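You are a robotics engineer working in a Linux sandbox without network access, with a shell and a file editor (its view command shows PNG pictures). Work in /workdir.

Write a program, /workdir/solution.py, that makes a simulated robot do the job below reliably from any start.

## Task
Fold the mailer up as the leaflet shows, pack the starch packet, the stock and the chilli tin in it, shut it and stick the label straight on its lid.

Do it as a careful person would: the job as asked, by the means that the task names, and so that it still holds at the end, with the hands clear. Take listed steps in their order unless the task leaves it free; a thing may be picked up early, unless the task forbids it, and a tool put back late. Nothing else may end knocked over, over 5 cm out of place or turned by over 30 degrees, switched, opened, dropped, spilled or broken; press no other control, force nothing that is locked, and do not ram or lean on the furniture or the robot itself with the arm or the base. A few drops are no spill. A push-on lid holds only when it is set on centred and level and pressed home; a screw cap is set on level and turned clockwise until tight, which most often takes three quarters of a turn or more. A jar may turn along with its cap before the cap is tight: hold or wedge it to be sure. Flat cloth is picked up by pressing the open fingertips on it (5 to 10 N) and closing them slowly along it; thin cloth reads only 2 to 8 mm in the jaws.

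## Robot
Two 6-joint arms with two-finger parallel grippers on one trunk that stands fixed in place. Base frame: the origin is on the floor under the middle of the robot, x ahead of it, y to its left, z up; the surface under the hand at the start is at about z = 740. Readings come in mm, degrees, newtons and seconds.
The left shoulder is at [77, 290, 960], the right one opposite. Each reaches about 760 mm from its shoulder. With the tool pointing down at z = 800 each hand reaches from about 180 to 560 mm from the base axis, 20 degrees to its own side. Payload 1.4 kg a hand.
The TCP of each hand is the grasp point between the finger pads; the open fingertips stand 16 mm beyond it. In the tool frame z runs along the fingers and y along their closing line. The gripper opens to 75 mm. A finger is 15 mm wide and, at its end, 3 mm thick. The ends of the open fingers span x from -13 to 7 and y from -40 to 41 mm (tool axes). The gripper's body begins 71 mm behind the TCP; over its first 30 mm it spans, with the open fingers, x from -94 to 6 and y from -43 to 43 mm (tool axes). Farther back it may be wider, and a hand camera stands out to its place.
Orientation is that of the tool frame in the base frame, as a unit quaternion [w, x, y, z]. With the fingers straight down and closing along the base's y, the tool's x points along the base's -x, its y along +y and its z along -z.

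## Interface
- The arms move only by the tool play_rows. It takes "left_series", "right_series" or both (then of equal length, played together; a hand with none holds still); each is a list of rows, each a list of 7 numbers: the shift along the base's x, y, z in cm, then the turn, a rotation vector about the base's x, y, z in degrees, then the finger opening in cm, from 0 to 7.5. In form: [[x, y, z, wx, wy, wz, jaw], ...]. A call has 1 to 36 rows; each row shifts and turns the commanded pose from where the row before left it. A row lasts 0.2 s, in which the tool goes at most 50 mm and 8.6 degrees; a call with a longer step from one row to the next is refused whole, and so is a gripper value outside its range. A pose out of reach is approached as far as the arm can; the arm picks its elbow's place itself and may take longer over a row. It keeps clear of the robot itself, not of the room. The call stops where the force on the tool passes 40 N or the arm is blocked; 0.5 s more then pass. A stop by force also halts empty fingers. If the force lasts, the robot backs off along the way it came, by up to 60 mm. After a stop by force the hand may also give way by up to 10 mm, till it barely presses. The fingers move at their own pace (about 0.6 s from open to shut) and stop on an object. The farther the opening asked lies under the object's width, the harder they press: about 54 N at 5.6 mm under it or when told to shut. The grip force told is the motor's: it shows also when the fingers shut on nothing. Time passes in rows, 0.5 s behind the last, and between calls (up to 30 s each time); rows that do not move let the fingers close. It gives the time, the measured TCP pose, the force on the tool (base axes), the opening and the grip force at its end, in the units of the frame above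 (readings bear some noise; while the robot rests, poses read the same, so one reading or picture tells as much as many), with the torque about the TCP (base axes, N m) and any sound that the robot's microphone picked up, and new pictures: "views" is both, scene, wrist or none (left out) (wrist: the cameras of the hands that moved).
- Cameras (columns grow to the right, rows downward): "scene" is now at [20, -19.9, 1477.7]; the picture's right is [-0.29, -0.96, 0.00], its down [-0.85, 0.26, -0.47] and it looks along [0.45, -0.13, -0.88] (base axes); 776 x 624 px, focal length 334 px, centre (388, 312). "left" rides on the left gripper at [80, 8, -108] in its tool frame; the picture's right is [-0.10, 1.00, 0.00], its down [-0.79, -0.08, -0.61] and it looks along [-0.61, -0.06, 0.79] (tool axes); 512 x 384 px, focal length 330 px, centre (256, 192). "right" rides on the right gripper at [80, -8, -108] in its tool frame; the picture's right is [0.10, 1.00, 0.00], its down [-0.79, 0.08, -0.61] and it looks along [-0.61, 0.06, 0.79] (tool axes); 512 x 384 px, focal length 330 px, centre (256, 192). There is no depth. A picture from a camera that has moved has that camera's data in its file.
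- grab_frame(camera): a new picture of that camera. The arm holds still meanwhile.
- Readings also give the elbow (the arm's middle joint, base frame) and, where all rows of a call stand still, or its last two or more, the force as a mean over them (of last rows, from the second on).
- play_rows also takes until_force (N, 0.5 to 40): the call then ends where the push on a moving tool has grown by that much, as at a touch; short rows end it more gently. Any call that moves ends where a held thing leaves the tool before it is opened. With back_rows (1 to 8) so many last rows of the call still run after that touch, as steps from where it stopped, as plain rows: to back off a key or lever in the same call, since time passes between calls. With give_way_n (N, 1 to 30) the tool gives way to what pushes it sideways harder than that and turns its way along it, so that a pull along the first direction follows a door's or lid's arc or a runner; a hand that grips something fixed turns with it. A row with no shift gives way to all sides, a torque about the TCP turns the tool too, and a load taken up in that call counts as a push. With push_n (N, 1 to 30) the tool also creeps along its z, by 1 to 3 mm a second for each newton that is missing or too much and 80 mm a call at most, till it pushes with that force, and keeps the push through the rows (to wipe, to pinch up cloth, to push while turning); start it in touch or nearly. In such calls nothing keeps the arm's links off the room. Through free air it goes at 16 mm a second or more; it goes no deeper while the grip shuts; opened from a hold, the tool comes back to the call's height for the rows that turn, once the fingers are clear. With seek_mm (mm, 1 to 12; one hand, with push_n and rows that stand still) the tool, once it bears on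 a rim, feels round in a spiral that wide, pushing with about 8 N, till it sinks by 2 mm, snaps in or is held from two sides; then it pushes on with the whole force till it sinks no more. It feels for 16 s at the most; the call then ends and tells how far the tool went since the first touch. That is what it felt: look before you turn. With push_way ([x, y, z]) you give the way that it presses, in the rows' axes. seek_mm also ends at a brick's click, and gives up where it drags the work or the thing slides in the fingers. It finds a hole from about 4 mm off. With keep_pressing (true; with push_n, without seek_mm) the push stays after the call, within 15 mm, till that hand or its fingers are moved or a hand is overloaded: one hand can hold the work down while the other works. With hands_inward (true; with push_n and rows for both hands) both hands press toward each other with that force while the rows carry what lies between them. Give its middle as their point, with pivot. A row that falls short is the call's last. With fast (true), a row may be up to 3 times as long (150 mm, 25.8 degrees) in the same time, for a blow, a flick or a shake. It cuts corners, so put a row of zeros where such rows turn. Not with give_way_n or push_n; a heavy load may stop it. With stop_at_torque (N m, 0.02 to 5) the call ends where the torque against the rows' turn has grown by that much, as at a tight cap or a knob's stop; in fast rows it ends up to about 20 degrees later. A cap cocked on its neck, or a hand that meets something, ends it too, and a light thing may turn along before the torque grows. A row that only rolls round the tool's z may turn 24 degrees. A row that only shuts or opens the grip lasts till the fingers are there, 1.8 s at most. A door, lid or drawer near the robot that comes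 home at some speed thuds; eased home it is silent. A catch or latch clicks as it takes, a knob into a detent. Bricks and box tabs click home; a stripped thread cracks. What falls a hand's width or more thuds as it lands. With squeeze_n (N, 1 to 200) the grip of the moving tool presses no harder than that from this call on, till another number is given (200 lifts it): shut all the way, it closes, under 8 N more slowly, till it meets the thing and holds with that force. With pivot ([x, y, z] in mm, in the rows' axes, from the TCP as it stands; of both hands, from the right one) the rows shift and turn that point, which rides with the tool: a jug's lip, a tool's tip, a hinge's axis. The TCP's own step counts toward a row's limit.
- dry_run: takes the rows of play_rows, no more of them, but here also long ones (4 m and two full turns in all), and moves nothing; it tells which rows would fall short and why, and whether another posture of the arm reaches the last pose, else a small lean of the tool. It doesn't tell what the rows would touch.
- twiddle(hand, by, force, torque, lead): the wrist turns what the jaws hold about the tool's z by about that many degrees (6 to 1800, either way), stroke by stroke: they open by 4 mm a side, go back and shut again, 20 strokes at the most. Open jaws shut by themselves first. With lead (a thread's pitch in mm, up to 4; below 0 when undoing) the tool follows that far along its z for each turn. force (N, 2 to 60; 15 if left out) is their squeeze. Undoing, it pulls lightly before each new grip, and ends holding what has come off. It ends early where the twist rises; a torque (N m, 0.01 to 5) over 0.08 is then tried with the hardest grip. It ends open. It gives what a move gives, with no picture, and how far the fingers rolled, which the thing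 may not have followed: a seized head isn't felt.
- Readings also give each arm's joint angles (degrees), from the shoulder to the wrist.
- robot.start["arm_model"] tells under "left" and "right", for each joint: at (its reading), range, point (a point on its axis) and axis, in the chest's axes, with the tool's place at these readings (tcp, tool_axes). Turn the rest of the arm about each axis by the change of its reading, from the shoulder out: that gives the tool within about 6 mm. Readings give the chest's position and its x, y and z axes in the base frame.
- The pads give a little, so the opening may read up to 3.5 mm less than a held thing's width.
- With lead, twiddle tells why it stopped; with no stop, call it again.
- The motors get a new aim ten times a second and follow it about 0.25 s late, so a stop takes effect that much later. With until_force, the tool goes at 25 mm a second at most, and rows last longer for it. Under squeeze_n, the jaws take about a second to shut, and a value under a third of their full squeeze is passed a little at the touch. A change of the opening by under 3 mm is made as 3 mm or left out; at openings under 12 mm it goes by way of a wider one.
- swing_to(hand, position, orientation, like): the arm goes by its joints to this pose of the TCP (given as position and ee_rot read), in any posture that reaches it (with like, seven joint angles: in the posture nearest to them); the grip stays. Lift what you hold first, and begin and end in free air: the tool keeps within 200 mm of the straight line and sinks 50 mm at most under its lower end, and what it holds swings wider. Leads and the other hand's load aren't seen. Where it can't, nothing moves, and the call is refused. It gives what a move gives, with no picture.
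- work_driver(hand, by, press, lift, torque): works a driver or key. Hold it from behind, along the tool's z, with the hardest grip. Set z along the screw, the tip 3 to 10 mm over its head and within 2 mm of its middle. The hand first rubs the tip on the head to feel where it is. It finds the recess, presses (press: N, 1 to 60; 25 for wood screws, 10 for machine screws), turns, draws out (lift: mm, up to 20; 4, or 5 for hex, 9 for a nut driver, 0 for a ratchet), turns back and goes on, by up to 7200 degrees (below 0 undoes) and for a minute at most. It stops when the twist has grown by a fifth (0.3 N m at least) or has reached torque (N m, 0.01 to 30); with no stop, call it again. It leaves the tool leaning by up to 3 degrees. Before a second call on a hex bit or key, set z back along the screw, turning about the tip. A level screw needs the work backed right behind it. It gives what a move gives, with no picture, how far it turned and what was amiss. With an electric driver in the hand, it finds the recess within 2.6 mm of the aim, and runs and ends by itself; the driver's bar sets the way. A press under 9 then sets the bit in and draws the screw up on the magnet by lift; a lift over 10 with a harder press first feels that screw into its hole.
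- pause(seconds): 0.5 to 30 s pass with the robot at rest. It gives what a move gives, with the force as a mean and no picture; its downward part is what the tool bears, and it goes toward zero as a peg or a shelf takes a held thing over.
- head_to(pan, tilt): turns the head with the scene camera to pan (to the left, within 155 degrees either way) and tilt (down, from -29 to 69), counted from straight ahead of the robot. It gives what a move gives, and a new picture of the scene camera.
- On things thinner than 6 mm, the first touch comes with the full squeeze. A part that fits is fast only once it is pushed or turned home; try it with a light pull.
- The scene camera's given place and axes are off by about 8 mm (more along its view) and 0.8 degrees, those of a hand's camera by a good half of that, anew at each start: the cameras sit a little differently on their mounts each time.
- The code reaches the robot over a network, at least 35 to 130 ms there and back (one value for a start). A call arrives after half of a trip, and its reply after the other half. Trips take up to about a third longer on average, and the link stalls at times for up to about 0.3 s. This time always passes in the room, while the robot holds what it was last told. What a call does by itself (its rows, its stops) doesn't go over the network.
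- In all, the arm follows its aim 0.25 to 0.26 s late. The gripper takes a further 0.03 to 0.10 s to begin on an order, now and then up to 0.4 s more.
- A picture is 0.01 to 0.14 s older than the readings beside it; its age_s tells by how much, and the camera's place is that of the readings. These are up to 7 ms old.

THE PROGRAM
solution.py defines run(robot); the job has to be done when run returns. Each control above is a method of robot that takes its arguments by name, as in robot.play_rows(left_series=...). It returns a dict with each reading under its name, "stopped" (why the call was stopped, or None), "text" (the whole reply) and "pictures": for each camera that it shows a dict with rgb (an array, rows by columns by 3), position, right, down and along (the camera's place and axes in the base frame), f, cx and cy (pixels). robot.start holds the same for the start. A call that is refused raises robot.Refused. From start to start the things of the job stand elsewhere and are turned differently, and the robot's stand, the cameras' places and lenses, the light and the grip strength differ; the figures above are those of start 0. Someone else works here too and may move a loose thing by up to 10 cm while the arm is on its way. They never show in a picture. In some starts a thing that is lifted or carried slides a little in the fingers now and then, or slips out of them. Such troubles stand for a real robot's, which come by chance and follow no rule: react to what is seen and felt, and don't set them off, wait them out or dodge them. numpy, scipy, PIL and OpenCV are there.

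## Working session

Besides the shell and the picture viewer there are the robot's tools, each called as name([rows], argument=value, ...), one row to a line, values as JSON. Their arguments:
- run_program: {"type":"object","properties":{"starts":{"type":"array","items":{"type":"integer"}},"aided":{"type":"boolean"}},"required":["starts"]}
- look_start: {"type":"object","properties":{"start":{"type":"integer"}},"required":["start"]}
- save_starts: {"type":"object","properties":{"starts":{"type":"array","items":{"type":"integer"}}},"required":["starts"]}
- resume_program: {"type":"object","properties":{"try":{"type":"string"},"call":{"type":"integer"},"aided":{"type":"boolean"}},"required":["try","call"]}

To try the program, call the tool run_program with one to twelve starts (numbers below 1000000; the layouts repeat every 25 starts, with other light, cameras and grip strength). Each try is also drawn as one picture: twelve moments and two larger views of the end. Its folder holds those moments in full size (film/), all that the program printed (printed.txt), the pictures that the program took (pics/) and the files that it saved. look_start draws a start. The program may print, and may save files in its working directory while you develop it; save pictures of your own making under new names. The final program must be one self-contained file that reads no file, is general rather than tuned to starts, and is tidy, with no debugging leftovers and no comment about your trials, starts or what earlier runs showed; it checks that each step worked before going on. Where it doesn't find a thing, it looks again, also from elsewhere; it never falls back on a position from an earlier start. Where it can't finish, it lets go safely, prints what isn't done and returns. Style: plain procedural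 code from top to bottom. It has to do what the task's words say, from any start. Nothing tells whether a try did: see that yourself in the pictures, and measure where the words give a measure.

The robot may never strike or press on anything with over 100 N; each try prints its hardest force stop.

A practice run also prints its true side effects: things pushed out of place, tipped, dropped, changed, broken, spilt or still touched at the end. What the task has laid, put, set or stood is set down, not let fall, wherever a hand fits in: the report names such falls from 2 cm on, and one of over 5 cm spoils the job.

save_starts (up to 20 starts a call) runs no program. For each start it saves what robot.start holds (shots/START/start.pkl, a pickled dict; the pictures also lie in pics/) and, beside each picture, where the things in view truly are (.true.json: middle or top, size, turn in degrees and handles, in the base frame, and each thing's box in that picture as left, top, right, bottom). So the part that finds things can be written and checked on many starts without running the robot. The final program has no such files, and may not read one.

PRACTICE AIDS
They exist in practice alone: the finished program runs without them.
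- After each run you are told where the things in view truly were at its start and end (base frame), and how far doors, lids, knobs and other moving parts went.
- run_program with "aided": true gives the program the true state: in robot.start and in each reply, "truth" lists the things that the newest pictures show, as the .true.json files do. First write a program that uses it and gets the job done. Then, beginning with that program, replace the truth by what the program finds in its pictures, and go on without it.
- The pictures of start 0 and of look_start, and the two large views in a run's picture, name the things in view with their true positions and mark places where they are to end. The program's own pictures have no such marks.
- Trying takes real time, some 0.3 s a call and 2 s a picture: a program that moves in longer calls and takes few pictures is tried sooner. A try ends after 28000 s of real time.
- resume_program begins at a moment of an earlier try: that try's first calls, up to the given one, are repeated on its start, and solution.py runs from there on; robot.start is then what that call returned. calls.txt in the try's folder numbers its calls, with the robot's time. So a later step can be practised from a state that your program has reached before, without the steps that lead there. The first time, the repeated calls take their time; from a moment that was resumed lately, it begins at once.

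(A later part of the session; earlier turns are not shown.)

```bash
cd /workdir; cat src/p1.py src/p2.py
```

```text
"""Folds the mailer, packs it, shuts it and labels it.

Lengths are in mm, angles in degrees, forces in N. The mailer's frame has its origin on the table under the middle
of the base, u toward the lid, v to the left and z up. Hand poses are written for the left hand in that frame and are
mirrored for the right one. An aim is (TCP, tool axes, jaw opening, force that the fingertips are to exert).
"""
import cv2
import numpy as np
from scipy.optimize import least_squares
from scipy.spatial.transform import Rotation

LEFT, RIGHT, HEAD = 1, -1, 0
HANDS = (LEFT, RIGHT)
NAME = {LEFT: 'left', RIGHT: 'right', HEAD: 'scene'}
TABLE = 740.0
UP = np.array([0.0, 0, 1])
NO_PUSH = np.zeros(3)
S = {}


class Trouble(Exception):
    """A step did not go as planned."""


# ---------------------------------------------------------------- arms

DOWN = np.diag([-1.0, 1.0, -1.0])
MIRROR = np.diag([1.0, -1.0, 1.0])
TIP = np.array([2.0, 0, 16])
LINKS = np.array([[20.1, 0, 0], [0, 0, 263.8], [-60.1, 0, 244.9], [0, 0, 73.8], [0, 0, 0], [43.9, 0, 166.3]])
LOWEST = np.array([-146.0, -86, 16, -88, 4, -118])
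HIGHEST = np.array([171.0, 116, 173, 88, 176, 118])
STIFFNESS = np.array([80.0, 72, 65, 13, 13, 10])  # N m per radian
DEAD_BAND = np.array([0.18, 0.62, 0.4, 0.25, 0.3, 0.3])


def cos_sin(degrees):
    return np.cos(np.radians(degrees)), np.sin(np.radians(degrees))


def turn(vector):
    return Rotation.from_rotvec(vector, degrees=True).as_matrix()


def turn_of(R):
    return Rotation.from_matrix(R).as_rotvec(degrees=True)


def spin(axis, degrees):
    c, s = cos_sin(degrees)
    i, j = (axis + 1) % 3, (axis + 2) % 3
    R = np.eye(3)
    R[i, i], R[i, j], R[j, i], R[j, j] = c, -s, s, c
    return R


def forward(side, q):
    """TCP and tool axes at these joint angles, with a point on each joint's axis and that axis."""
    p, R, points, axes = np.array([60.0, side * 300, 959.8]), np.eye(3), [], []
    for angle, axis, sign, link in zip(q - [0, 0, 0, 0, 90, 0], (2, 1, 1, 1, 0, 2), (-side, 1, 1, 1, -side, -side), LINKS):
        points.append(p)
        axes.append(sign * R[:, axis])
        R = R @ spin(axis, sign * angle)
        p = p + R @ link
    return p, R, np.array(points), np.array(axes)


def inverse(side, p, R):
    wrist = p - R @ LINKS[5] - [60, side * 300, 959.8]
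    heading = np.degrees(np.arctan2(wrist[1], wrist[0]))
    local = spin(2, -heading) @ R
    pitch = np.degrees(np.arctan2(local[0, 2], local[2, 2])) % 360
    swing = np.degrees(np.arcsin(np.clip(local[1, 2], -1, 1)))
    rest = spin(0, swing) @ spin(1, -pitch) @ local
    roll = np.degrees(np.arctan2(rest[1, 0], rest[0, 0]))
    c, s = cos_sin(pitch)
    out, up = np.hypot(wrist[0], wrist[1]) - 20.1 - 73.8 * s, wrist[2] - 73.8 * c
    upper, lower = 263.8, np.hypot(60.1, 244.9)
    bend = np.arccos(np.clip((out ** 2 + up ** 2 - upper ** 2 - lower ** 2) / (2 * upper * lower), -1, 1))
    shoulder = np.degrees(np.arctan2(out, up) - np.arctan2(lower * np.sin(bend), upper + lower * np.cos(bend)))
    elbow = np.degrees(bend + np.arctan2(60.1, 244.9))
    return np.array([-side * heading, shoulder, elbow, pitch - shoulder - elbow, 90 + side * swing, -side * roll])


def read_pose(side):
    w, x, y, z = S['reply'][NAME[side] + '_ee_rot']
    return np.array(S['reply'][NAME[side] + '_position'], float), Rotation.from_quat([x, y, z, w]).as_matrix()


def opening(side):
    return S['reply'][NAME[side] + '_width']


def joints_for(side, aim):
    """The joint readings at which the hand is truly at the aim."""
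    return inverse(side, *aim[:2]) - S['errors'][side][:6]


def measured(side):
    return forward(side, inverse(side, *read_pose(side)) + S['errors'][side][:6])[:2]


def leeway(side, aim):
    """Degrees left to the nearest joint limit."""
    q = joints_for(side, aim)
    return min((q - LOWEST).min(), (HIGHEST - q).min())


def tip_error(side):
    (p, R), aim = measured(side), S['aim'][side]
    return p + R @ TIP - aim[0] - aim[1] @ TIP


def rebase(side, jaw):
    S['command'][side] = read_pose(side)
    S['aim'][side] = (*measured(side), jaw, NO_PUSH)
    S['lead'][side] = np.zeros(6)


def trim(side):
    """In free air, takes what the hand lacks of its aim into the next command."""
    (p, R), wanted, command = read_pose(side), forward(side, joints_for(side, S['aim'][side])), S['command'][side]
    S['command'][side] = command[0] + p - wanted[0], R @ wanted[1].T @ command[1]


def between(start, aims, speed):
    dense = []
    for aim in aims:
        (p, R, jaw, push), rotation = start, turn_of(aim[1] @ start[1].T)
        count = np.ceil(max(np.linalg.norm(aim[0] - p) / speed, np.linalg.norm(rotation) / min(7.0, 1 + speed / 2),
                            np.linalg.norm(aim[3] - push) / max(2.0, speed / 5), 1e-3))
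        for share in np.arange(1, count + 1) / count:
            dense.append((p + share * (aim[0] - p), turn(share * rotation) @ R, jaw + share * (aim[2] - jaw), push + share * (aim[3] - push)))
        start = aim
    return dense


def row_to(side, aim):
    """The next row; it leads the soft joints by their dead band and by what the push bends them."""
    q = joints_for(side, aim)
    S['lead'][side] = np.clip(S['lead'][side] + 2 * (q - joints_for(side, S['aim'][side])), -DEAD_BAND, DEAD_BAND)
    p, R, points, axes = forward(side, q)
    torque = np.cross(axes, (p + R @ TIP - points) / 1000) @ aim[3]
    p, R = forward(side, np.clip(q + S['lead'][side] + np.degrees(torque / STIFFNESS), LOWEST, HIGHEST))[:2]
    shift, rotation = p - S['command'][side][0], turn_of(R @ S['command'][side][1].T)
    shift, rotation = shift / max(1, np.linalg.norm(shift) / 49), rotation / max(1, np.linalg.norm(rotation) / 8.5)
    S['command'][side] = S['command'][side][0] + shift, turn(rotation) @ S['command'][side][1]
    S['aim'][side] = aim
    return [*map(float, shift / 10), *map(float, rotation), float(np.clip(aim[2] / 10, 0, 7.5))]


def move(paths, speed=35, rest=0, free=False, views='none', **options):
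    """Moves the hands through their lists of aims at so many mm a row. free: they end in free air."""
    dense = {side: between(S['aim'][side], aims, speed) for side, aims in paths.items()}
    count = max(map(len, dense.values())) + rest
    for first in range(0, count, 36):
        rows = {NAME[side] + '_series': [row_to(side, aims[min(i, len(aims) - 1)]) for i in range(first, min(count, first + 36))]
                for side, aims in dense.items()}
        reply = S['reply'] = S['robot'].play_rows(**rows, **options, views=views if first + 36 >= count else 'none')
        if reply['stopped'] or any('out of reach' in key for key in reply):
            for side in HANDS if reply['stopped'] else paths:
                rebase(side, 0 if opening(side) < 5 else opening(side))
            raise Trouble(reply['stopped'] or 'a pose is out of reach')
    for side in paths if free else ():
        trim(side)


def tool(yaw=0, lean=0, toward=0):
    """Fingers down, turned by yaw, their tips then leaning out toward a heading."""
    return spin(2, toward) @ spin(1, -lean) @ spin(2, yaw - toward) @ DOWN


def mailer_frame():
    return np.array([*S['mailer'][:2], TABLE]), spin(2, S['mailer'][5])


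def pose(side, point, R, jaw, finger=0, push=NO_PUSH, frame=None):
    """The aim that puts a fingertip (finger 1 or -1; 0: midway) at the point. It leans forward where the reach needs it."""
    origin, axes = frame or mailer_frame()
    flip = MIRROR if side == RIGHT else np.eye(3)
    R, tip, offset = axes @ flip @ R @ flip, origin + axes @ flip @ point, TIP + [0, side * finger * jaw / 2, 0]
    for _ in range(20):
        q = joints_for(side, (tip - R @ offset, R))
        if q[2] > 28 and q[3] < 84:
            break
        R = turn(-2 * axes[:, 1]) @ R
    return tip - R @ offset, R, jaw, axes @ flip @ push


def pressing(aim, force):
    return (*aim[:3], -force * UP)


def backed(aim, distance, jaw=None):
    return aim[0] - distance * aim[1][:, 2], aim[1], aim[2] if jaw is None else jaw, NO_PUSH


def raised(aim, height):
    return aim[0] + height * UP, aim[1], aim[2], NO_PUSH


def swung(aim, point, vector, force=0):
    """The aim turned about a point; point and rotation vector are in the mailer's frame."""
    origin, axes = mailer_frame()
    centre, R = origin + axes @ point, turn(axes @ vector)
    return centre + R @ (aim[0] - centre), R @ aim[1], aim[2], -force * UP


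def rise(side, height=130):
    aim = S['aim'][side]
    return [raised(aim, 0), raised(aim, max(0, TABLE + height - aim[0][2]))]


# ---------------------------------------------------------------- the mailer's panels

# name, parent, outline of the left half on the flat blank (u toward the lid, v to the left); the first point lies on the crease
MIDDLE = [('base', None, [(-61.5, 113), (61.5, 113)]),
          ('front', 'base', [(-61.5, 110), (-134, 110)]),
          ('back', 'base', [(61.5, 110), (134.5, 110)]),
          ('lid', 'back', [(134.5, 102), (254.5, 102)]),
          ('tuck', 'lid', [(254.5, 98), (300, 98), (314, 91), (320.5, 75)])]
SIDES = [('front ear', 'front', [(-63.5, 110), (-63.5, 167.5), (-115, 167.5), (-126, 152), (-130, 134), (-130, 110)]),
         ('back ear', 'back', [(63.5, 110), (63.5, 167.5), (115, 167.5), (126, 152), (130, 134), (130, 110)]),
         ('outer', 'base', [(-61.5, 113), (-61.5, 186), (61.5, 186), (61.5, 113)]),
         ('top', 'outer', [(-58, 186), (-58, 193), (58, 193), (58, 186)]),
         ('inner', 'top', [(-58, 193), (-55.5, 262.5), (55.5, 262.5), (58, 193)]),
         ('wing', 'lid', [(136, 102), (139.5, 120), (150, 136), (167, 153), (186, 166.5), (224, 166.5), (246, 102)])]


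def build_model():
    keys, parents, pivots, axes, outlines = [], [], [], [], []
    for name, parent, half in MIDDLE:
        keys.append(name)
        parents.append(parent)
        pivots.append([half[0][0], 0, 0])
        axes.append([0, -np.sign(half[0][0]), 0])
        outlines.append(np.array(half + [(u, -v) for u, v in half[::-1]]))
    for side in HANDS:
        for name, parent, outline in SIDES:
            keys.append((name, side))
            parents.append(parent if parent in keys else (parent, side))
            pivots.append([0, side * outline[0][1], 0])
            axes.append([side, 0, 0])
            outlines.append(np.array(outline) * [1, side])
    parents = [-1] + [keys.index(parent) for parent in parents[1:]]
    chart = np.full((700, 700), -1, np.int16)
    carries = np.eye(len(keys), dtype=bool)
    for k, outline in enumerate(outlines):
        cv2.fillPoly(chart, [np.round(outline[:, ::-1] + 350).astype(np.int32)], k)
        carries[k] |= carries[max(parents[k], 0)]
    edges = []
    for k, outline in enumerate(outlines):
        for a, b in zip(outline, np.roll(outline, -1, 0)):
            length = np.linalg.norm(b - a)
            along, count = (b - a) / length, int(length / 9)
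            out = np.array([along[1], -along[0]]) * np.sign((a - outline.mean(0)) @ [along[1], -along[0]])
            for share in (np.arange(count) + 0.5) / max(count, 1):
                point = a + share * (b - a)
                beyond = chart[tuple(np.round(point + 1.4 * out + 350).astype(int))]
                edges.append([*point, 0, *along, 0, *out, 0, k, beyond < 0 or (beyond != parents[k] and parents[beyond] != k)])
    edges = np.array(edges, float)
    return dict(keys=keys, parents=parents, pivots=np.array(pivots, float), axes=np.array(axes, float), chart=chart, carries=carries, outlines=outlines,
                points=edges[:, :3], along=edges[:, 3:6], out=edges[:, 6:9], panel=edges[:, 9].astype(int), cut=edges[:, 10] > 0)


M = build_model()


def panel_frames(origin, axes, angles):
    turns, shifts = [axes], [origin + 1.5 * axes[:, 2]]
    for parent, pivot, R in zip(M['parents'][1:], M['pivots'][1:], turn(M['axes'][1:] * angles[1:, None])):
        turns.append(turns[parent] @ R)
        shifts.append(shifts[parent] + turns[parent] @ pivot - turns[-1] @ pivot)
    return np.array(turns), np.array(shifts)
```

```bash
cd /workdir; cat src/p3.py src/p4.py
```

```text
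# ---------------------------------------------------------------- pictures

def tones(rgb):
    """Logarithm of the red, and of red over blue."""
    logs = cv2.log(rgb.astype(np.float32) + 8)
    return logs[..., 0], logs[..., 0] - logs[..., 2]


def foreign_mask(rgb, warm):
    """Where the picture shows neither card nor wood."""
    red, warmth = tones(rgb)
    needed = warm - np.interp(red, [4.0, 4.8], [0.07, 0.2])
    return cv2.morphologyEx((cv2.blur(warmth, (3, 3)) < needed).astype(np.uint8), cv2.MORPH_OPEN, np.ones((3, 3), np.uint8))


def edge_maps(rgb):
    """Strength (0 to 1) of steps and grooves in eight directions, in a mix of colours that hides the wood's grain."""
    red, warmth = tones(rgb)
    plain = cv2.GaussianBlur(red + 0.6 * warmth, (0, 0), 0.9)
    gx, gy = (cv2.Sobel(plain, -1, 1 - i, i, scale=1 / 8) for i in (0, 1))
    gxx, gxy, gyy = (cv2.Sobel(plain, -1, 2 - i, i, scale=1 / 4) for i in (0, 1, 2))
    maps = []
    y, x = np.mgrid[-3:4, -3:4]
    for c, s in zip(*map(np.ndarray.tolist, cos_sin(np.arange(8) * 22.5))):
        line = np.maximum(0, 1 - np.abs(c * x + s * y)) * (np.hypot(x, y) < 3.7)
        line = (line / line.sum()).astype(np.float32)
        step, groove = (cv2.filter2D(g, -1, line) for g in (c * gx + s * gy, c * c * gxx + 2 * c * s * gxy + s * s * gyy))
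        maps.append(step * step + 2 * np.maximum(groove, 0) ** 2)
    strongest = np.max(maps, 0)
    return maps / (cv2.dilate(strongest, np.ones((5, 5), np.uint8)) + 2 * cv2.blur(np.minimum(strongest, 4e-4), (15, 15)) + 1e-4)


def project(view, points):
    local = (points - view['position']) @ view['axes']
    return view['centre'] + view['f'] * local[..., :2] / np.maximum(local[..., 2:], 1)


def true_camera(view, errors):
    """Position and axes of a view's camera, given the errors of its arm's joints (6) and of its mount (6)."""
    position, axes = view['told']
    if view['camera'] == HEAD:
        return position + errors[6:9], turn(errors[9:]) @ axes
    (p0, R0), (p1, R1) = (forward(view['camera'], view['joints'] + offsets)[:2] for offsets in (0, errors[:6]))
    return p1 + R1 @ (R0.T @ (position - p0) + errors[6:9]), R1 @ turn(errors[9:]) @ R0.T @ axes


def plain_view(camera, picture):
    view = dict(camera=camera, rgb=picture['rgb'], f=picture['f'], centre=np.array([picture['cx'], picture['cy']]) - 0.5,
                told=(np.array(picture['position'], float), np.array([picture['right'], picture['down'], picture['along']], float).T),
                joints=camera and inverse(camera, *read_pose(camera)))
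    view['position'], view['axes'] = true_camera(view, S['errors'][camera])
    view['pivot'] = view['position'] if camera == HEAD else measured(camera)[0]
    return view


def edge_view(view):
    """The view, halved or cut to the table's middle, with its edge maps."""
    if view['camera'] == HEAD:
        corner = np.clip(project(view, np.array([450.0, 0, TABLE])) - [190, 160], 0, None).astype(int)
        view = dict(view, rgb=view['rgb'][corner[1]:corner[1] + 300, corner[0]:corner[0] + 380], centre=view['centre'] - corner)
    else:
        view = dict(view, rgb=cv2.resize(view['rgb'], None, fx=0.5, fy=0.5, interpolation=cv2.INTER_AREA), f=view['f'] / 2, centre=view['centre'] / 2 - 0.25)
    foreign = cv2.dilate(foreign_mask(view['rgb'], S['warm'][view['camera']]), np.ones((5, 5), np.uint8)) > 0
    foreign[[0, -1]] = foreign[:, [0, -1]] = True
    sharp = edge_maps(view['rgb']) * ~foreign
    broad = np.array([cv2.GaussianBlur(cv2.dilate(m, np.ones((3, 3), np.uint8)), (0, 0), 1.5) for m in sharp])
    return dict(view, sharp=sharp, fine=(sharp - 0.25) * ~foreign, broad=(broad - 0.25) * ~foreign)


def fresh_views():
    return [plain_view(camera, S['reply']['pictures'][name]) for camera, name in NAME.items() if name in S['reply']['pictures']]


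def lookup(maps, bins, pixels):
    cells = np.clip(pixels + 0.5, 0, np.array(maps.shape[:0:-1], pixels.dtype) - 1).astype(np.int32)
    return maps[bins, cells[..., 1], cells[..., 0]]


# ---------------------------------------------------------------- fitting the panels to pictures
# A fit's vector x holds the mailer's place and turn (6), each panel's crease angle, and a nudge (6) for each view.

HINGES, VIEWS = 6, 6 + len(M['keys'])


def mailer_axes(x):
    return spin(2, x[5]) @ spin(1, x[4]) @ spin(0, x[3])


def nudged(view, twist):
    R, pivot = turn(twist[3:]), view['pivot'] + twist[:3]
    return dict(view, position=pivot + R @ (view['position'] - view['pivot']), axes=R @ view['axes'], pivot=pivot)


def seen_edges(view, frames):
    """Points on the panels' edges that no other panel hides, with their pixels and directions."""
    turns, shifts = frames
    k = M['panel']

    def placed(flat):
        return np.einsum('nij,nj->ni', turns[k], flat)

    eyes = np.einsum('kji,kj->ki', turns, view['position'] - shifts)
    inset = np.einsum('kji,nkj->nki', turns, (placed(M['points'] - 3 * M['out']) + shifts[k])[:, None] - shifts, optimize=True)
    behind = inset[..., 2] * np.sign(eyes[:, 2]) < -0.5
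    share = eyes[:, 2] / np.where(behind, eyes[:, 2] - inset[..., 2], 1)
    cells = np.clip(eyes[:, :2] + share[..., None] * (inset - eyes)[..., :2] + 350.5, 0, 699).astype(int)
    hidden = (behind & (M['chart'][cells[..., 0], cells[..., 1]] == np.arange(len(turns)))).any(1)
    rim = M['cut'] & (((eyes[k] - M['points']) * M['out']).sum(1) > 0)
    points = placed(M['points'] + np.outer(np.where(rim, 0, 1.5 * np.sign(eyes[k, 2])), UP)) + shifts[k]
    pixels = project(view, points)
    along = project(view, points + placed(M['along'])) - pixels
    length = np.linalg.norm(along, axis=1) + 1e-6
    normals = along[:, ::-1] * [1, -1] / length[:, None]
    edges = dict(points=points, pixels=pixels, normals=normals, panel=k, weight=np.minimum(length * 9, 8) / 4,
                 bins=np.round(np.arctan2(normals[:, 1], normals[:, 0]) * 8 / np.pi).astype(int) % 8)
    inside = ((pixels > -25) & (pixels < np.add(view['rgb'].shape[1::-1], 25))).all(1)
    keep = ~hidden & inside & ((points - view['position']) @ view['axes'][:, 2] > 40)
    return {key: value[keep] for key, value in edges.items()}


def model_edges(views, x, slopes=False):
    """The visible edge points in each view; slopes: with the change of their pixels per unit of each entry of x."""
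    frames = turns, shifts = panel_frames(x[:3], mailer_axes(x), x[HINGES:VIEWS])
    hinge_axes, hinge_points = np.einsum('kij,kj->ki', turns, M['axes']), np.einsum('kij,kj->ki', turns, M['pivots']) + shifts
    found = []
    for i, view in enumerate(views):
        own = slice(VIEWS + 6 * i, VIEWS + 6 * i + 6)
        view = nudged(view, x[own])
        edges = seen_edges(view, frames)
        found.append(edges)
        if slopes:
            points = edges['points'][:, None]
            motion = np.zeros((len(points), len(x), 3))
            motion[:, :3] = np.eye(3)
            motion[:, 3:6] = np.radians(np.cross([turns[0][:, 0], spin(2, x[5])[:, 1], UP], points - x[:3]))
            motion[:, HINGES:VIEWS] = np.radians(np.cross(hinge_axes, points - hinge_points)) * M['carries'][edges['panel'], :, None]
            motion[:, own] = -np.concatenate([motion[:, :3], np.radians(np.cross(np.eye(3), points - view['pivot']))], 1)
            local, motion = (points - view['position']) @ view['axes'], motion @ view['axes']
            edges['slopes'] = view['f'] * (motion[..., :2] - motion[..., 2:] * local[..., :2] / local[..., 2:]) / local[..., 2:]
    return found


def agreement(views, x, kind='fine'):
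    return sum(lookup(view[kind], edges['bins'], edges['pixels']) @ edges['weight'] for view, edges in zip(views, model_edges(views, x)))


def supported_share(views, x):
    """The share of the model's unhidden edge that the pictures bear out."""
    values = np.concatenate([lookup(view['fine'], edges['bins'], edges['pixels']) for view, edges in zip(views, model_edges(views, x))])
    return (values > 0.05).sum() / ((values != 0).sum() + 10)


def refine(views, x, mean, spread, widths=(4, 3, 2, 1.5, 1.2, 1, 1)):
    """Draws the model's edges onto the nearest edges in the pictures. Returns x and its inverse covariance."""
    offsets = np.arange(-8, 8.1, 0.5)
    for width in widths:
        normal, pull = np.diag(spread ** -2.0), (mean - x) / spread ** 2
        for view, edges in zip(views, model_edges(views, x, True)):
            if not len(edges['bins']):
                continue
            spots = (edges['pixels'][:, None] + offsets[:, None] * edges['normals'][:, None]).astype(np.float32)
            height, breadth = view['rgb'].shape[:2]
            rows = np.clip(spots[..., 1], 0, height - 1) + height * edges['bins'][:, None].astype(np.float32)
            profile = cv2.remap(view['sharp'].reshape(-1, breadth), spots[..., 0], rows, cv2.INTER_LINEAR) ** 2
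            peak = (profile * np.exp(-offsets ** 2 / (2 * width ** 2))).argmax(1)
            profile *= np.abs(offsets - offsets[peak, None]) <= 1.5
            miss = profile @ offsets / (profile.sum(1) + 1e-9)
            weight = edges['weight'] * profile.max(1) * np.exp(-miss ** 2 / (2 * (1.3 * width) ** 2)) / max(width, 1.2) ** 2
            slopes = np.einsum('npi,ni->np', edges['slopes'], edges['normals'])
            normal += slopes.T * weight @ slopes
            pull += slopes.T @ (weight * miss)
        x = x + np.linalg.solve(normal, pull)
    return x, normal


def search(views, x, spread, count, keep):
    """The best of many random steps from x."""
    steps = (S['random'].standard_normal((count, len(x))) * spread).astype(np.float32)
    steps[0] = 0
    scores = np.zeros(count)
    for view, edges in zip(views, model_edges(views, x, True)):
        few = slice(None, None, 1 + len(edges['bins']) // 130)
        pixels = edges['pixels'][few].astype(np.float32) + np.tensordot(steps, edges['slopes'][few].astype(np.float32), (1, 1))
        scores += lookup(view['broad'], edges['bins'][few], pixels) @ edges['weight'][few] * few.step
    return x + steps[np.argsort(-scores)[:keep]]


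def best_fit(views, guesses, mean, spread):
    fits = [refine(views, search(views, guess, spread * 0.3, 500, 1)[0], mean, spread) for guess in guesses]
    return max(fits, key=lambda fit: agreement(views, fit[0]) - 0.5 * (((fit[0] - mean) / spread) ** 2).sum())


def sweep_table(views, x, reach, turns, keep):
    """The best places for the mailer within reach (x, y) of where x has it, at each of these turns."""
    shifts = np.mgrid[-reach[0]:reach[0]:6, -reach[1]:reach[1]:6, :1].reshape(3, -1).T.astype(np.float32)
    best = []
    for by in turns:
        guess = x + by * np.eye(len(x))[5]
        scores = np.zeros(len(shifts))
        for view, edges in zip(views, model_edges(views, guess)):
            few = slice(None, None, 1 + len(edges['bins']) // 110)
            scores += lookup(view['broad'], edges['bins'][few], project(view, edges['points'][few] + shifts[:, None])) @ edges['weight'][few] * few.step
        guess[:3] += shifts[scores.argmax()]
        best.append((scores.max(), guess))
    return [guess for _, guess in sorted(best, key=lambda entry: -entry[0])[:keep]]


# ---------------------------------------------------------------- calibration on the flat blank

ARM_SPREAD = [1.2, 1.3, 1.8, 2.4, 1.6, 2.2, 4, 4, 5, 0.5, 0.5, 0.5]
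ERROR_SPREAD = np.array([[0.01] * 6 + [8, 8, 10, 0.8, 0.8, 0.8], ARM_SPREAD, ARM_SPREAD])
OPEN_TIPS = np.array([[6, -39.5, 16], [6, 39.5, 16]])


def tip_pixels(view, errors):
    p, R = forward(view['camera'], view['joints'] + errors[:6])[:2]
    position, axes = true_camera(view, errors)
    return project(dict(view, position=position, axes=axes), p + OPEN_TIPS @ R.T)


def fingertips(view):
    """Pixels of the open fingertips: the top ends of the two dark shapes near where they are expected."""
    tips = []
    for column, row in np.round(tip_pixels(view, np.zeros(12))).astype(int):
        patch = cv2.resize(view['rgb'][row - 35:row + 45, column - 35:column + 35].max(2), None, fx=4, fy=4, interpolation=cv2.INTER_CUBIC)
        light, dark = np.median(patch[:60]), np.percentile(patch[-60:], 10)
        count, labels, stats, _ = cv2.connectedComponentsWithStats((patch < (light + dark) / 2).astype(np.uint8))
        if count < 2 or light < 1.8 * dark:
            return None
        rows, columns = np.nonzero(labels == 1 + stats[1:, cv2.CC_STAT_AREA].argmax())
        tips.append([column - 35 + (columns[rows < rows.min() + 12].mean() + 0.5) / 4, row - 35 + rows.min() / 4])
    return np.array(tips)


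def sight_blank(view, spread):
    """Where a camera is, reckoned from the flat blank that it sees, or None."""
    edges = edge_view(view)
    mean, spread = np.append(S['mailer'], np.zeros(6)), np.append(np.full(VIEWS, 1e-3), spread)
    x, normal = best_fit([edges], search([edges], mean, spread, 10000, 8), mean, spread)
    if supported_share([edges], x) < 0.5:
        return None
    seen, (origin, axes) = nudged(view, x[VIEWS:]), mailer_frame()
    noise = np.linalg.inv(normal[VIEWS:, VIEWS:]) / 2 + np.diag([0.7, 0.7, 0.7, 0.04, 0.04, 0.04]) * (view['camera'] != HEAD)
    return dict(view=view, axes=axes.T @ seen['axes'], pivot=axes.T @ (seen['pivot'] - origin), arm=seen['axes'].T @ (seen['pivot'] - seen['position']),
                weights=np.linalg.cholesky(np.linalg.inv(noise)).T)


def solve_errors(sights, tips):
    """Finds the joints' and mounts' errors, and the blank's place, that explain all sights and the fingertips' pixels."""
    def misses(values):
        errors, origin, axes = values[3:].reshape(3, 12) * ERROR_SPREAD, np.array([*values[:2], TABLE]), spin(2, values[2])
        rows = [values[3:] / 3]
        for sight in sights:
            position, R = true_camera(sight['view'], errors[sight['view']['camera']])
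            twist = np.append(origin + axes @ sight['pivot'] - position - R @ sight['arm'], turn_of(axes @ sight['axes'] @ R.T))
            rows.append(sight['weights'] @ twist / 3)
        for seen in tips.values():
            if seen:
                view = seen[0][0]
                rows.append((tip_pixels(view, errors[view['camera']]) - np.median([pixels for _, pixels in seen], 0)).ravel() / 4)
        return np.concatenate(rows)

    values = least_squares(misses, np.append(S['mailer'][[0, 1, 5]], S['errors'] / ERROR_SPREAD), loss='soft_l1', max_nfev=12).x
    S['mailer'][[0, 1, 5]], S['errors'] = values[:3], values[3:].reshape(3, 12) * ERROR_SPREAD


# ---------------------------------------------------------------- keeping track of the mailer

NUDGE = {HEAD: [1.5, 1.5, 2.5, 0.15, 0.15, 0.15], LEFT: [1.5, 1.5, 1.5, 0.45, 0.45, 0.45], RIGHT: [1.5, 1.5, 1.5, 0.45, 0.45, 0.45]}


def slot(panel):
    return HINGES + M['keys'].index(panel)


def angle(panel):
    return S['mailer'][slot(panel)]


def scan_crease(views, x, mean, spread, entry):
    """x with the best angle for one crease."""
    trials = [x + (value - x[entry]) * np.eye(len(x))[entry] for value in mean[entry] + np.arange(-2.5, 2.51, 6 / spread[entry]) * spread[entry]]
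    return max(trials, key=lambda trial: agreement(views, trial, 'broad') - 0.5 * ((trial[entry] - mean[entry]) / spread[entry]) ** 2)


def observe(shift=6, expect=None):
    """Fits the mailer to the newest pictures. It may have slid by about shift; expect gives (angle, spread) for creases that moved."""
    views = [edge_view(view) for view in fresh_views()]
    mean = np.append(S['mailer'], np.zeros(6 * len(views)))
    mean[2:5] = TABLE, 0, 0
    spread = np.concatenate([[shift, shift, 0.5, 0.4, 0.4, shift / 3], np.full(VIEWS - HINGES, 2.0), *[NUDGE[view['camera']] for view in views]])
    spread[HINGES] = 1e-3
    for panel, (value, width) in (expect or {}).items():
        mean[slot(panel)], spread[slot(panel)] = value, width
    x = best_fit(views, search(views, mean, np.minimum(spread, 20), 5000, 4), mean, spread)[0]
    for entry in HINGES + np.nonzero(spread[HINGES:VIEWS] > 9)[0]:
        x = scan_crease(views, x, mean, spread, entry)
    x = refine(views, x, mean, spread, (2, 1.5, 1.2, 1))[0]
    S['mailer'] = x[:VIEWS]
    return supported_share(views, x)


def park(side):
    return pose(side, [-50, 215, 180], tool(0, 10, -90), 50)


def look(hands=HANDS, shift=6, expect=None):
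    """Takes these hands up to where their cameras see the mailer, and fits it."""
    move({side: rise(side) + [park(side)] for side in hands}, free=True, views='both')
    return observe(shift, expect)


def find_blank():
    """Finds the flat blank in the head's picture."""
    for tilt in (60, 52, 66):
        S['reply'] = S['robot'].head_to(pan=0, tilt=tilt)
        view = fresh_views()[0]
        columns, rows = project(view, np.mgrid[320:600:8, -150:150:8, TABLE:TABLE + 1].reshape(3, -1).T).astype(int).T
        S['warm'][HEAD] = np.median(tones(view['rgb'])[1][rows, columns])
        views, spread = [edge_view(view)], np.r_[40, 40, 0.01, 0.01, 0.01, 8, np.full(VIEWS - HINGES, 0.01), ERROR_SPREAD[HEAD, 6:]]
        guesses = sweep_table(views, np.r_[380, 0, TABLE, np.zeros(VIEWS + 3)], (140, 270), np.arange(-80, 81, 2.5), 4)
        x = max((refine(views, guess, guess, spread)[0] for guess in guesses), key=lambda x: agreement(views, x))
        if supported_share(views, x) > 0.55:
            S['mailer'] = x[:VIEWS]
            return view
    raise Trouble('the blank is not to be seen')


def calibrate(scene):
    """Shows the flat blank to each hand's camera from several sides to learn where the hands truly are."""
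    sights, tips = [sight_blank(scene, ERROR_SPREAD[HEAD, 6:])], {side: [] for side in HANDS}
    frame = np.array([np.clip(S['mailer'][0], 360, 410), np.clip(S['mailer'][1], -110, 110), TABLE]), np.eye(3)
    stations = [([0, 140, 170], tool(0, 10)), ([-40, 130, 115], tool(80, 8, -90)), ([0, 160, 135], spin(0, -50) @ tool(0, 22)),
                ([0, 160, 130], tool(-90, 45, -90)), ([-50, 175, 105], tool(-90, 35)), ([-20, 175, 110], tool(0, 15, -60))]
    for count, (point, R) in enumerate(stations):
        move({side: [pose(side, point, R, 75, frame=frame)] for side in HANDS}, rest=1, free=True, views='wrist')
        for view in fresh_views():
            S['warm'].setdefault(view['camera'], np.percentile(tones(view['rgb'])[1], 70))
            sights.append(sight_blank(view, np.repeat([7, 2] if count else [13, 3], 3)))
            pixels = fingertips(view)
            if pixels is not None:
                tips[view['camera']].append((view, pixels))
        sights = [sight for sight in sights if sight]
        solve_errors(sights, tips)
    return all(sum(sight['view']['camera'] == side for sight in sights) >= 4 for side in HANDS)


def map_room(scene):
    """Distance to the nearest other thing for each 4 mm cell of the table; below zero inside one."""
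    scene['position'], scene['axes'] = true_camera(scene, S['errors'][HEAD])
    cells = np.moveaxis(np.mgrid[0:1000:4, -700:700:4, TABLE:TABLE + 1][..., 0], 0, -1)
    taken = cv2.remap(foreign_mask(scene['rgb'], S['warm'][HEAD]), project(scene, cells).astype(np.float32), None, cv2.INTER_NEAREST)
    taken[:76] = 0
    S['room'] = 4 * (cv2.distanceTransform(1 - taken, cv2.DIST_L2, 5) - cv2.distanceTransform(taken, cv2.DIST_L2, 5))


def roomy_place(x, y, yaws, rear=320):
    """The place (x, y, yaw) near (x, y) where the blank, reaching so far to the rear, lies clear of the other things."""
    places = np.stack(np.meshgrid(np.arange(320, 460, 5), np.arange(-200, 201, 5), yaws), -1).reshape(-1, 3)
    u, v = np.minimum(M['points'][M['cut']][::3, :2], [rear, 999]).T
    c, s = cos_sin(places[:, 2:])
    rows, columns = (places[:, :1] + c * u - s * v) / 4, (places[:, 1:2] + s * u + c * v + 700) / 4
    clear = S['room'][rows.astype(int), columns.astype(int)].min(1)
    cost = 40 * np.maximum(0, 20 - clear) ** 2 + (places[:, 0] - x) ** 2 + 0.6 * (places[:, 1] - y) ** 2 + 25 * places[:, 2] ** 2
    return places[cost.argmin()].astype(float)


def survey():
    table = np.array([0, 0, TABLE]), np.eye(3)
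    for _ in range(3):
        move({side: rise(side, 230) + [pose(side, [290, 420, 250], tool(0, 10), 75, frame=table)] for side in HANDS}, free=True)
        scene = find_blank()
        if calibrate(scene):
            return map_room(scene)
    raise Trouble("the hands' cameras do not find the blank")
```

```bash
cd /workdir; cat src/p5.py src/p9.py src/dev.py src/build.py src/o.sh
```

```text
# ---------------------------------------------------------------- grips

def unit(vector):
    return vector / (np.linalg.norm(vector) + 1e-9)


def hold_down(side, u, v, R, jaw, force=20):
    """Holds the card to the table with both fingertips."""
    move({side: rise(side) + [pose(side, [u, v, 130], R, jaw), pose(side, [u, v, 25], R, jaw)]}, free=True)
    move({side: [pose(side, [u, v, 3], R, jaw), pressing(pose(side, [u, v, 3], R, jaw), force)]}, 5)


def holds_card(side):
    return 0.8 < opening(side) < 12


def pinch(side, aim, far=70):
    move({side: [backed(aim, far, 36), backed(aim, 45, 36)]}, free=True)
    move({side: [backed(aim, 0, 36)] + [backed(aim, 0, 0)] * 4}, 12, squeeze_n=200)
    if not holds_card(side):
        raise Trouble('the fingers missed the card')


def let_go(side, jaw=36, far=80):
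    aim = S['aim'][side]
    move({side: [backed(aim, 0, jaw)] * 3 + [backed(aim, far, jaw)]}, 20)


def place_of(x):
    return x[[0, 1, 5]]


def frame_at(place):
    return np.array([*place[:2], TABLE]), spin(2, place[2])


def carry(hands, goal):
    """Takes the mailer, held by these hands, to a place (x, y, yaw) on the table."""
    (origin, axes), start = mailer_frame(), place_of(S['mailer'])

    def aim_at(side, share, height):
        p, R = S['aim'][side][:2]
        there, turned = frame_at(start + share * (goal - start))
        return there + turned @ axes.T @ (p - origin) + height * UP, turned @ axes.T @ R, 0, NO_PUSH

    move({side: [aim_at(side, *stage) for stage in ((0, 3), (0.33, 3), (0.67, 3), (1, 3), (1, 0))] for side in hands}, 10)
    S['mailer'][[0, 1, 5]] = goal


def flap_aim(side, hinge, out, yaw, finger, jaw, a, r, lean, inward=0, along=0):
    """A finger behind a flap at angle a, r from its level crease, pushing toward the crease and along the arc."""
    c, s = cos_sin(a)
    radial, tangent = c * np.array([*out, 0]) + s * UP, c * UP - s * np.array([*out, 0])
    R = tool(yaw, lean, np.degrees(np.arctan2(-out[1], -out[0])))
    return pose(side, np.array([*hinge, 1.5]) + r * radial, R, jaw, finger, along * tangent - inward * radial)


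def fold(side, aim_at, angles, force):
    """Pushes a stiff flap through the angles, and harder where the finger lags."""
    extra = np.zeros(3)
    for first, last in zip(angles, angles[1:]):
        aims = [aim_at(a, force(a)) for a in np.linspace(first, last, 4)[1:]]
        move({side: [(*aim[:3], aim[3] + extra) for aim in aims]}, 8)
        extra = np.clip(extra - 0.2 * tip_error(side), -6, 6)


# ---------------------------------------------------------------- front and back walls, ears

def drag_blank(goal):
    """One stroke of both hands, lightly pressed on the flat blank, toward the goal."""
    start = place_of(S['mailer'])
    share = min(1, 28 / (abs(goal[2] - start[2]) + 1e-6))
    places = [start] + [roomy_place(*(start + part * (goal - start))[:2], [start[2] + part * (goal[2] - start[2])]) for part in (share / 2, share)]
    places = np.array(places[:2] + [goal if share == 1 else places[2]])
    places[:, 2] -= places[1, 2]
    spots = {side: [pose(side, [0, 105, 3], tool(0, 15, -60), 50, 1, frame=frame_at(place)) for place in places] for side in HANDS}
    move({side: [raised(spots[side][0], 100), raised(spots[side][0], 20)] for side in HANDS}, free=True)
    move({side: [spots[side][0], pressing(spots[side][0], 4)] for side in HANDS}, 6)
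    for stage in (1, 2):
        pulls = {side: 3.5 * unit(spots[side][stage][0] - spots[side][stage - 1][0]) for side in HANDS}
        move({side: [(*spot[:3], pulls[side] - 4 * UP) for spot in spots[side][stage - 1:stage + 1]] for side in HANDS}, 6, rest=1)
    for _ in range(2):
        lags = {side: -tip_error(side) * [1, 1, 0] for side in HANDS}
        if max(map(np.linalg.norm, lags.values())) > 5:
            move({side: [(*spots[side][2][:3], S['aim'][side][3] + 0.15 * lags[side])] for side in HANDS}, 6, rest=2)
    S['mailer'][[0, 1, 5]] = *places[2, :2], start[2] + share * (goal[2] - start[2])
    ends = {side: (spots[side][2][0] + tip_error(side), *spots[side][2][1:]) for side in HANDS}
    move({side: [ends[side], raised(ends[side], 110)] for side in HANDS}, 25, free=True, views='both')
    observe(15)


def align_blank():
    goal = roomy_place(400, 0, np.arange(-12, 13, 3))
    for _ in range(7):
        miss = np.abs(place_of(S['mailer']) - goal)
        if (miss < [12, 10, 4]).all():
            return
        drag_blank(goal)
    if (miss > [35, 35, 12]).any():
        raise Trouble('the blank does not slide into place')


def fold_back_ear(side):
    """Lifts a back ear's edge with a finger pad and folds it flat over, so that it springs back to upright."""
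    ear = 'back ear', side

    def aim(a, r, lean, inward=0, along=0):
        return flap_aim(side, (92, 110), (0, 1), 0, 1, 50, a, r, lean, inward, along)

    for _ in range(5):
        hold_down(-side, 70, 70, tool(0, 15), 75)
        move({side: [raised(aim(0, 68, 15), 110), raised(aim(0, 68, 15), 22)]}, free=True)
        move({side: [aim(0, 68, 15, 0, -3)] * 2 + [aim(0, 55, 15, 0, -3)] + [aim(0, 55, 15, 7, -2)] * 3 + [aim(0, 55, 15, 7, 1)]
              + [aim(a, r, lean, inward, 2) for a, r, lean, inward in
                 ((10, 55, 15, 7), (20, 55, 15, 7), (30, 55, 20, 6), (40, 54, 30, 5), (50, 52, 45, 3), (55, 42, 50, 1))]}, 4)
        move({side: [aim(a, 39, 50, 0, 2) for a in (70, 90, 110, 130, 150, 170)]}, 7, rest=1)
        move({side: [aim(a, 39, 50) for a in (170, 140, 110, 80, 60)] + [aim(45, 84, 40)]}, 14)
        look(expect={ear: (60, 40)})
        if angle(ear) > 75:
            return
    raise Trouble('a back ear does not fold')


def back_ear_aim(side, wall, lean):
    c, s = cos_sin(wall)
    return pose(side, [61.5 + 40 * c - 25 * s, 110, 1.5 + 40 * s + 25 * c], tool(0, lean), 0)


def tilt_back_wall(side, by):
    move({side: [swung(S['aim'][side], [61.5, 0, 1.5], [0, -a, 0], 2) for a in np.linspace(0, by, 7)]}, 8)


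def raise_back_wall():
    """Hand over hand by its ears; on the way the hands set the blank straight."""
    pinch(LEFT, back_ear_aim(LEFT, 0, 0))
    tilt_back_wall(LEFT, 48)
    pinch(RIGHT, back_ear_aim(RIGHT, 48, 0))
    carry(HANDS, roomy_place(405, 0, np.arange(-6, 7, 3), rear=295))
    let_go(LEFT)
    tilt_back_wall(RIGHT, 47)
    tilt_back_wall(RIGHT, -47)
    let_go(RIGHT)
    look(expect={'back': (37, 10), 'lid': (-1, 3), ('back ear', LEFT): (90, 4), ('back ear', RIGHT): (90, 4)})
    if angle('back') < 22:
        raise Trouble('the back wall does not stay up')


def raise_front_wall():
    """Tips the blank back to get a finger under the front wall, and folds that over until it springs back to upright."""
    low_lean = np.interp(S['mailer'][0], [350, 400], [12, 30])

    def aim(a, along=0, r=None):
        lean = np.interp(a, [20, 60, 100, 140, 170], [low_lean, 35, 50, 50, 35])
        return flap_aim(LEFT, (-61.5, 80), (-1, 0), -90, -1, 60, a, r or np.interp(a, [20, 50], [57, 60]), lean, 0, along)

    def under(u, z, lean):
        return pose(LEFT, [u, 80, z], tool(-90, lean), 60, -1)

    pinch(RIGHT, back_ear_aim(RIGHT, angle('back'), 35))
    tilt_back_wall(RIGHT, -22)
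    move({LEFT: [under(-135, 130, 12), under(-142, 26, 12)]}, free=True)
    move({LEFT: [under(-108, 24, low_lean)]}, 10)
    tilt_back_wall(RIGHT, 8)
    let_go(RIGHT)
    holder = pose(RIGHT, [23, 58, 3], tool(0, 5), 60)
    move({RIGHT: rise(RIGHT) + [raised(holder, 110), raised(holder, 40)]}, free=True)
    move({RIGHT: [holder, pressing(holder, 20)]}, 5)
    fold(LEFT, aim, [25, 50, 80, 105, 125, 140], lambda a: 2 + a * 0.04)
    move({RIGHT: [pressing(holder, 10)]}, 5)
    fold(LEFT, aim, [140, 150, 160, 170], lambda a: 7.6 + (a - 140) * 0.35)
    move({LEFT: [aim(a, (a - 90) * 0.08) for a in (150, 130, 110, 90)] + [aim(70, 0, 62), aim(60, 0, 110)], RIGHT: [pressing(holder, 20)]}, 10)
    look([LEFT], expect={'front': (88, 15), 'back': (angle('back') - 3, 4), ('front ear', LEFT): (-38, 12), ('front ear', RIGHT): (-38, 12)})
    if angle('front') < 72:
        raise Trouble('the front wall does not stay up')


def hold_side_panel(side):
    hold_down(side, -25, 182, tool(0, 5), 46)


def fold_front_ear(side):
    """Sweeps a front ear into the jaws and rolls it in against the wall, so that it springs back to point at the lid."""
    ear = 'front ear', side

    def aim(wall, a, e, jaw=0, lean=8, height=42):
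        """The outer finger at angle a round the ear's crease, the jaws turned to take an ear at angle e."""
        R = spin(1, wall - 90)
        return pose(side, [-61.5, 110, 1.5] + R @ spin(2, -a) @ [-1.5 * (jaw > 0), 39, height], R @ spin(2, -e) @ tool(90, lean, -90), jaw, 1)

    wall, now = angle('front'), angle(ear)
    first = next(e for e in np.arange(now, 90, 2) if min(leeway(side, aim(wall, now - 30, e, 66, -10)), leeway(side, aim(wall, e, e))) > 3)
    above = aim(wall, now - 30, first, 66, -10)
    move({side: rise(side, 150) + [aim(wall, now - 30, max(first, 50), 66, 0, 150), raised(above, 70), raised(above, 45)]}, free=True)
    move({side: [above, aim(wall, (now - 30 + first) / 2, first, 66, -10), aim(87, first, first, 66, 0)]
          + [aim(85, first, first, jaw) for jaw in (50, 35, 20, 8, 0, 0, 0)]}, 11, squeeze_n=200)
    if not holds_card(side):
        raise Trouble('the fingers missed a front ear')
    move({side: [aim(83, e, e) for e in np.linspace(first, 168, 12)]}, 10, rest=8)
    move({side: [aim(84, e, e) for e in (140, 120, 100, 86)]}, 12)
    let_go(side, 36, 70)
    look([side], expect={ear: (84, 15), 'front': (87, 4)})
    if angle(ear) < 72:
        raise Trouble('a front ear does not stay in')


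def fold_front_ears():
    for side in (RIGHT, LEFT):
        hold_side_panel(-side)
        fold_front_ear(side)


STEPS = [('find the blank', survey),
         ('lay the blank straight', align_blank),
         ('fold the left back ear', lambda: fold_back_ear(LEFT)),
         ('fold the right back ear', lambda: fold_back_ear(RIGHT)),
         ('raise the back wall', raise_back_wall),
         ('raise the front wall', raise_front_wall),
         ('fold the front ears in', fold_front_ears)]


def begin(robot):
    S.update(robot=robot, reply=robot.start, command={}, aim={}, lead={}, warm={}, errors=np.zeros((3, 12)), random=np.random.default_rng(0))
    for side in HANDS:
        rebase(side, opening(side))


def run(robot):
    begin(robot)
    for name, step in STEPS:
        step()


# ======== dev harness
import os, sys, pickle, copy, glob, builtins, traceback, time
cv2.setNumThreads(1)
np.set_printoptions(precision=1, suppress=True, linewidth=220)
H=dict(n=0,log=[],truth={},seen=[],gauge=None,last={})
TN={'front':'front wall','back':'back wall','lid':'lid','tuck':'tuck flap','outer':'outer wall','top':'wall top','inner':'inner wall','wing':'lid wing'}
def tname(k): return 'mailer '+(TN[k] if isinstance(k,str) else NAME[k[1]]+' '+TN.get(k[0],k[0])) if k!='base' else None
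def short(k): return {'front':'FW','back':'BW','lid':'LID','tuck':'TK'}[k] if isinstance(k,str) else NAME[k[1]][0].upper()+{'front ear':'FE','back ear':'BE','outer':'O','top':'T','inner':'I','wing':'W'}[k[0]]
def dbg(*a):
    with open('dbg.txt','a') as f: builtins.print(*a,file=f)
def snap(): return {k:(v if k=='room' else copy.deepcopy(v)) for k,v in S.items() if k not in('robot','reply')}
def to_gauge(p,yaw):
    t,e=H['gauge']; d=spin(2,e[2]-t[2])@[p[0]-t[0],p[1]-t[1],0]; return np.array([e[0]+d[0],e[1]+d[1],yaw+e[2]-t[2]])
def true_place():
    m=H['truth']['mailer']; return to_gauge(m['centre'],m['yaw']+90)
def true_angles(): return {k:H['truth'][tname(k)]['now'] for k in M['keys'][1:] if tname(k) in H['truth']}
def status():
    s=''
    if 'mailer' not in S: return s
    o,A=frame_at(true_place()) if H['gauge'] is not None else mailer_frame()
    for side in HANDS:
        p,R=measured(side); n=NAME[side]; t=A.T@(p+R@TIP-o); e=A.T@tip_error(side)
        q=f"{n[0].upper()}{t.round().astype(int)}e{e.round().astype(int)}F{np.round(S['reply'][n+'_wrist_force']).astype(int)}w{opening(side):.{int(opening(side)<9)}f} "
        if side not in H['last'] or np.abs(np.r_[t,opening(side)]-H['last'][side]).max()>2.5 or n+'_series' in H['args']: s+=q; H['last'][side]=np.r_[t,opening(side)]
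    if H['gauge'] is not None:
        m=H['truth']['mailer']; s+=f"M{(true_place()-place_of(S['mailer'])).round().astype(int)}"+(f"t{m['tilt']} " if m['tilt'] else ' ')
        for k,v in true_angles().items():
            if abs(v-H['last'].get(k,0))>2.5: s+=f"{short(k)}={v:.0f} "; H['last'][k]=v
    return ' '.join(s.replace('[ ','[').split()).replace('[ ','[')
class Wrap:
    def __init__(s,r): s.r=r; s.start=r.start; s.Refused=r.Refused
    def __getattr__(s,n):
        f=getattr(s.r,n)
        def g(**k):
            fr=[x for x in traceback.extract_stack()[:-1] if x.name not in('move','<lambda>','run','g','dev_observe')]; where='/'.join(x.name for x in fr[-2:] if x.filename==fr[-1].filename)+f':{fr[-1].lineno}'
            if n=='play_rows' and k.get('views')=='none' and any(w in where for w in CFG.get('pics',())): k['views']=CFG.get('pic_kind','wrist')
            r=f(**k); H['n']+=1; H['args']=k
            for t in r.get('truth',[]): H['truth'][t['name']]=t
            H['seen']=[t['name'] for t in r.get('truth',[])]
            H['log'].append({'n':H['n'],'r':dict(r),'call':n,'where':where,'aim':copy.deepcopy(S['aim'])}); S['reply']=r
            dbg(f"#{H['n']} {where} {status()}")
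            if r.get('stopped'): dbg("   STOPPED",r['stopped'])
            for key in r:
                if key not in('stopped','text','time','truth','pictures') and not key.startswith(('left_','right_','chest','head','stop')) and 'joints allow' not in key: dbg("   >>",key,r[key])
            return r
        return g
real_observe=observe
def observe(*a,**k):
    before=snap(); t0=time.process_time(); q=real_observe(*a,**k); e=H['log'][-1]; e['observe']=dict(S=before,a=a,k=k,x=S['mailer'].copy())
    if H['gauge'] is None: dbg(f'   see q={q}',place_of(S['mailer'])); return q
    d=place_of(S['mailer'])-true_place(); T=true_angles(); bad={k:angle(k)-v for k,v in T.items() if abs(angle(k)-v)>5 and tname(k) in H['seen']}
    e['observe'].update(place=true_place(),angles={k:v for k,v in T.items() if tname(k) in H['seen']},tilt=H['truth']['mailer']['tilt'])
    wrong=(np.abs(d)>[6,6,2.5]).any() or any(abs(v)>12 for v in bad.values())
    dbg(f"   {'VISION BAD' if wrong else 'see'} q={q:.2f} at {place_of(S['mailer']).round()} err{d} "+' '.join(f'{short(k)}{v:+.0f}' for k,v in bad.items())+f' {time.process_time()-t0:.1f}s')
    if wrong and CFG.get('override',True):
        S['mailer'][[0,1,5]]=true_place()
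        for k in bad: S['mailer'][slot(k)]=T[k]
    return q
def run(robot):
    w=Wrap(robot); begin(w); first=0
    for t in robot.start.get('truth',[]): H['truth'][t['name']]=t
    if robot.start['time']>0:
        start=os.getcwd().split('_start')[-1]; found=None
        for f in sorted(glob.glob(f'/workdir/runs/*_start{start}/marks.pkl'),reverse=True):
            found=found or next((m for m in pickle.load(open(f,'rb'))[::-1] if abs(m['time']-robot.start['time'])<.06),None)
        S.update(found['S']); H.update(found['H']); first=[n for n,_ in STEPS].index(found['step']); w.start=robot.start
        for k,v in found['S'].items(): S[k]=v
    marks=[]; result='DONE'
    try:
        for name,step in STEPS[first:]:
            marks.append(dict(step=name,time=S['reply']['time'],S=snap(),H=copy.deepcopy({k:H[k] for k in('n','truth','gauge')})))
            if name==CFG.get('until'): break
            dbg(f"=== {name}: call {H['n']} t={S['reply']['time']}"); attempt(name,step) if 'attempt' in globals() else step()
            if name=='find the blank' and 'mailer' in H['truth']:
                m=H['truth']['mailer']; H['gauge']=np.array([*m['centre'][:2],m['yaw']+90]),place_of(S['mailer']); dbg('   gauge',H['gauge'][1]-H['gauge'][0],S['errors'][1],S['errors'][2])
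    except Exception as e:
        result=f'FAILED {name}: {e!r}'; dbg(traceback.format_exc() if not isinstance(e,Trouble) else '')
        try: w.play_rows(left_series=[[0]*6+[S['aim'][1][2]/10]],right_series=[[0]*6+[S['aim'][-1][2]/10]],views='both')
        except Exception: pass
    finally:
        dbg('RESULT',result); print(result)
        pickle.dump({'log':H['log'],'gauge':H['gauge'],'S':snap()},open('log.pkl','wb')); pickle.dump(marks,open('marks.pkl','wb'))
import sys,glob
s=''.join(open(f).read() for f in sorted(glob.glob('/workdir/src/p[0-9]*.py')))
if sys.argv[1:]!=['final']: s+=open('/workdir/src/dev.py').read()+'CFG=dict('+','.join(sys.argv[1:])+')\n'
open('/workdir/solution.py','w').write(s); compile(s,'solution.py','exec'); print(len(s.splitlines()),'lines')
#!/bin/bash
# o.sh RUN [start] [from-step pattern] : summary or detail
cd /workdir/runs; r=${1:-$(ls | tail -1 | cut -c1-3)}
if [ -z "$2" ]; then for d in ${r}_*; do echo "## $d $(grep RESULT $d/dbg.txt | cut -c1-170)"; grep -E "${G:-STOPPED|BAD|>>|Error}" $d/dbg.txt | grep -v 'heard' | cut -c1-${W:-150} | head -${N:-6}; done
else sed -n "/=== .*${3}/,\$p" ${r}_start$2/dbg.txt | cut -c1-${W:-200} | head -${N:-70}; fi
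```

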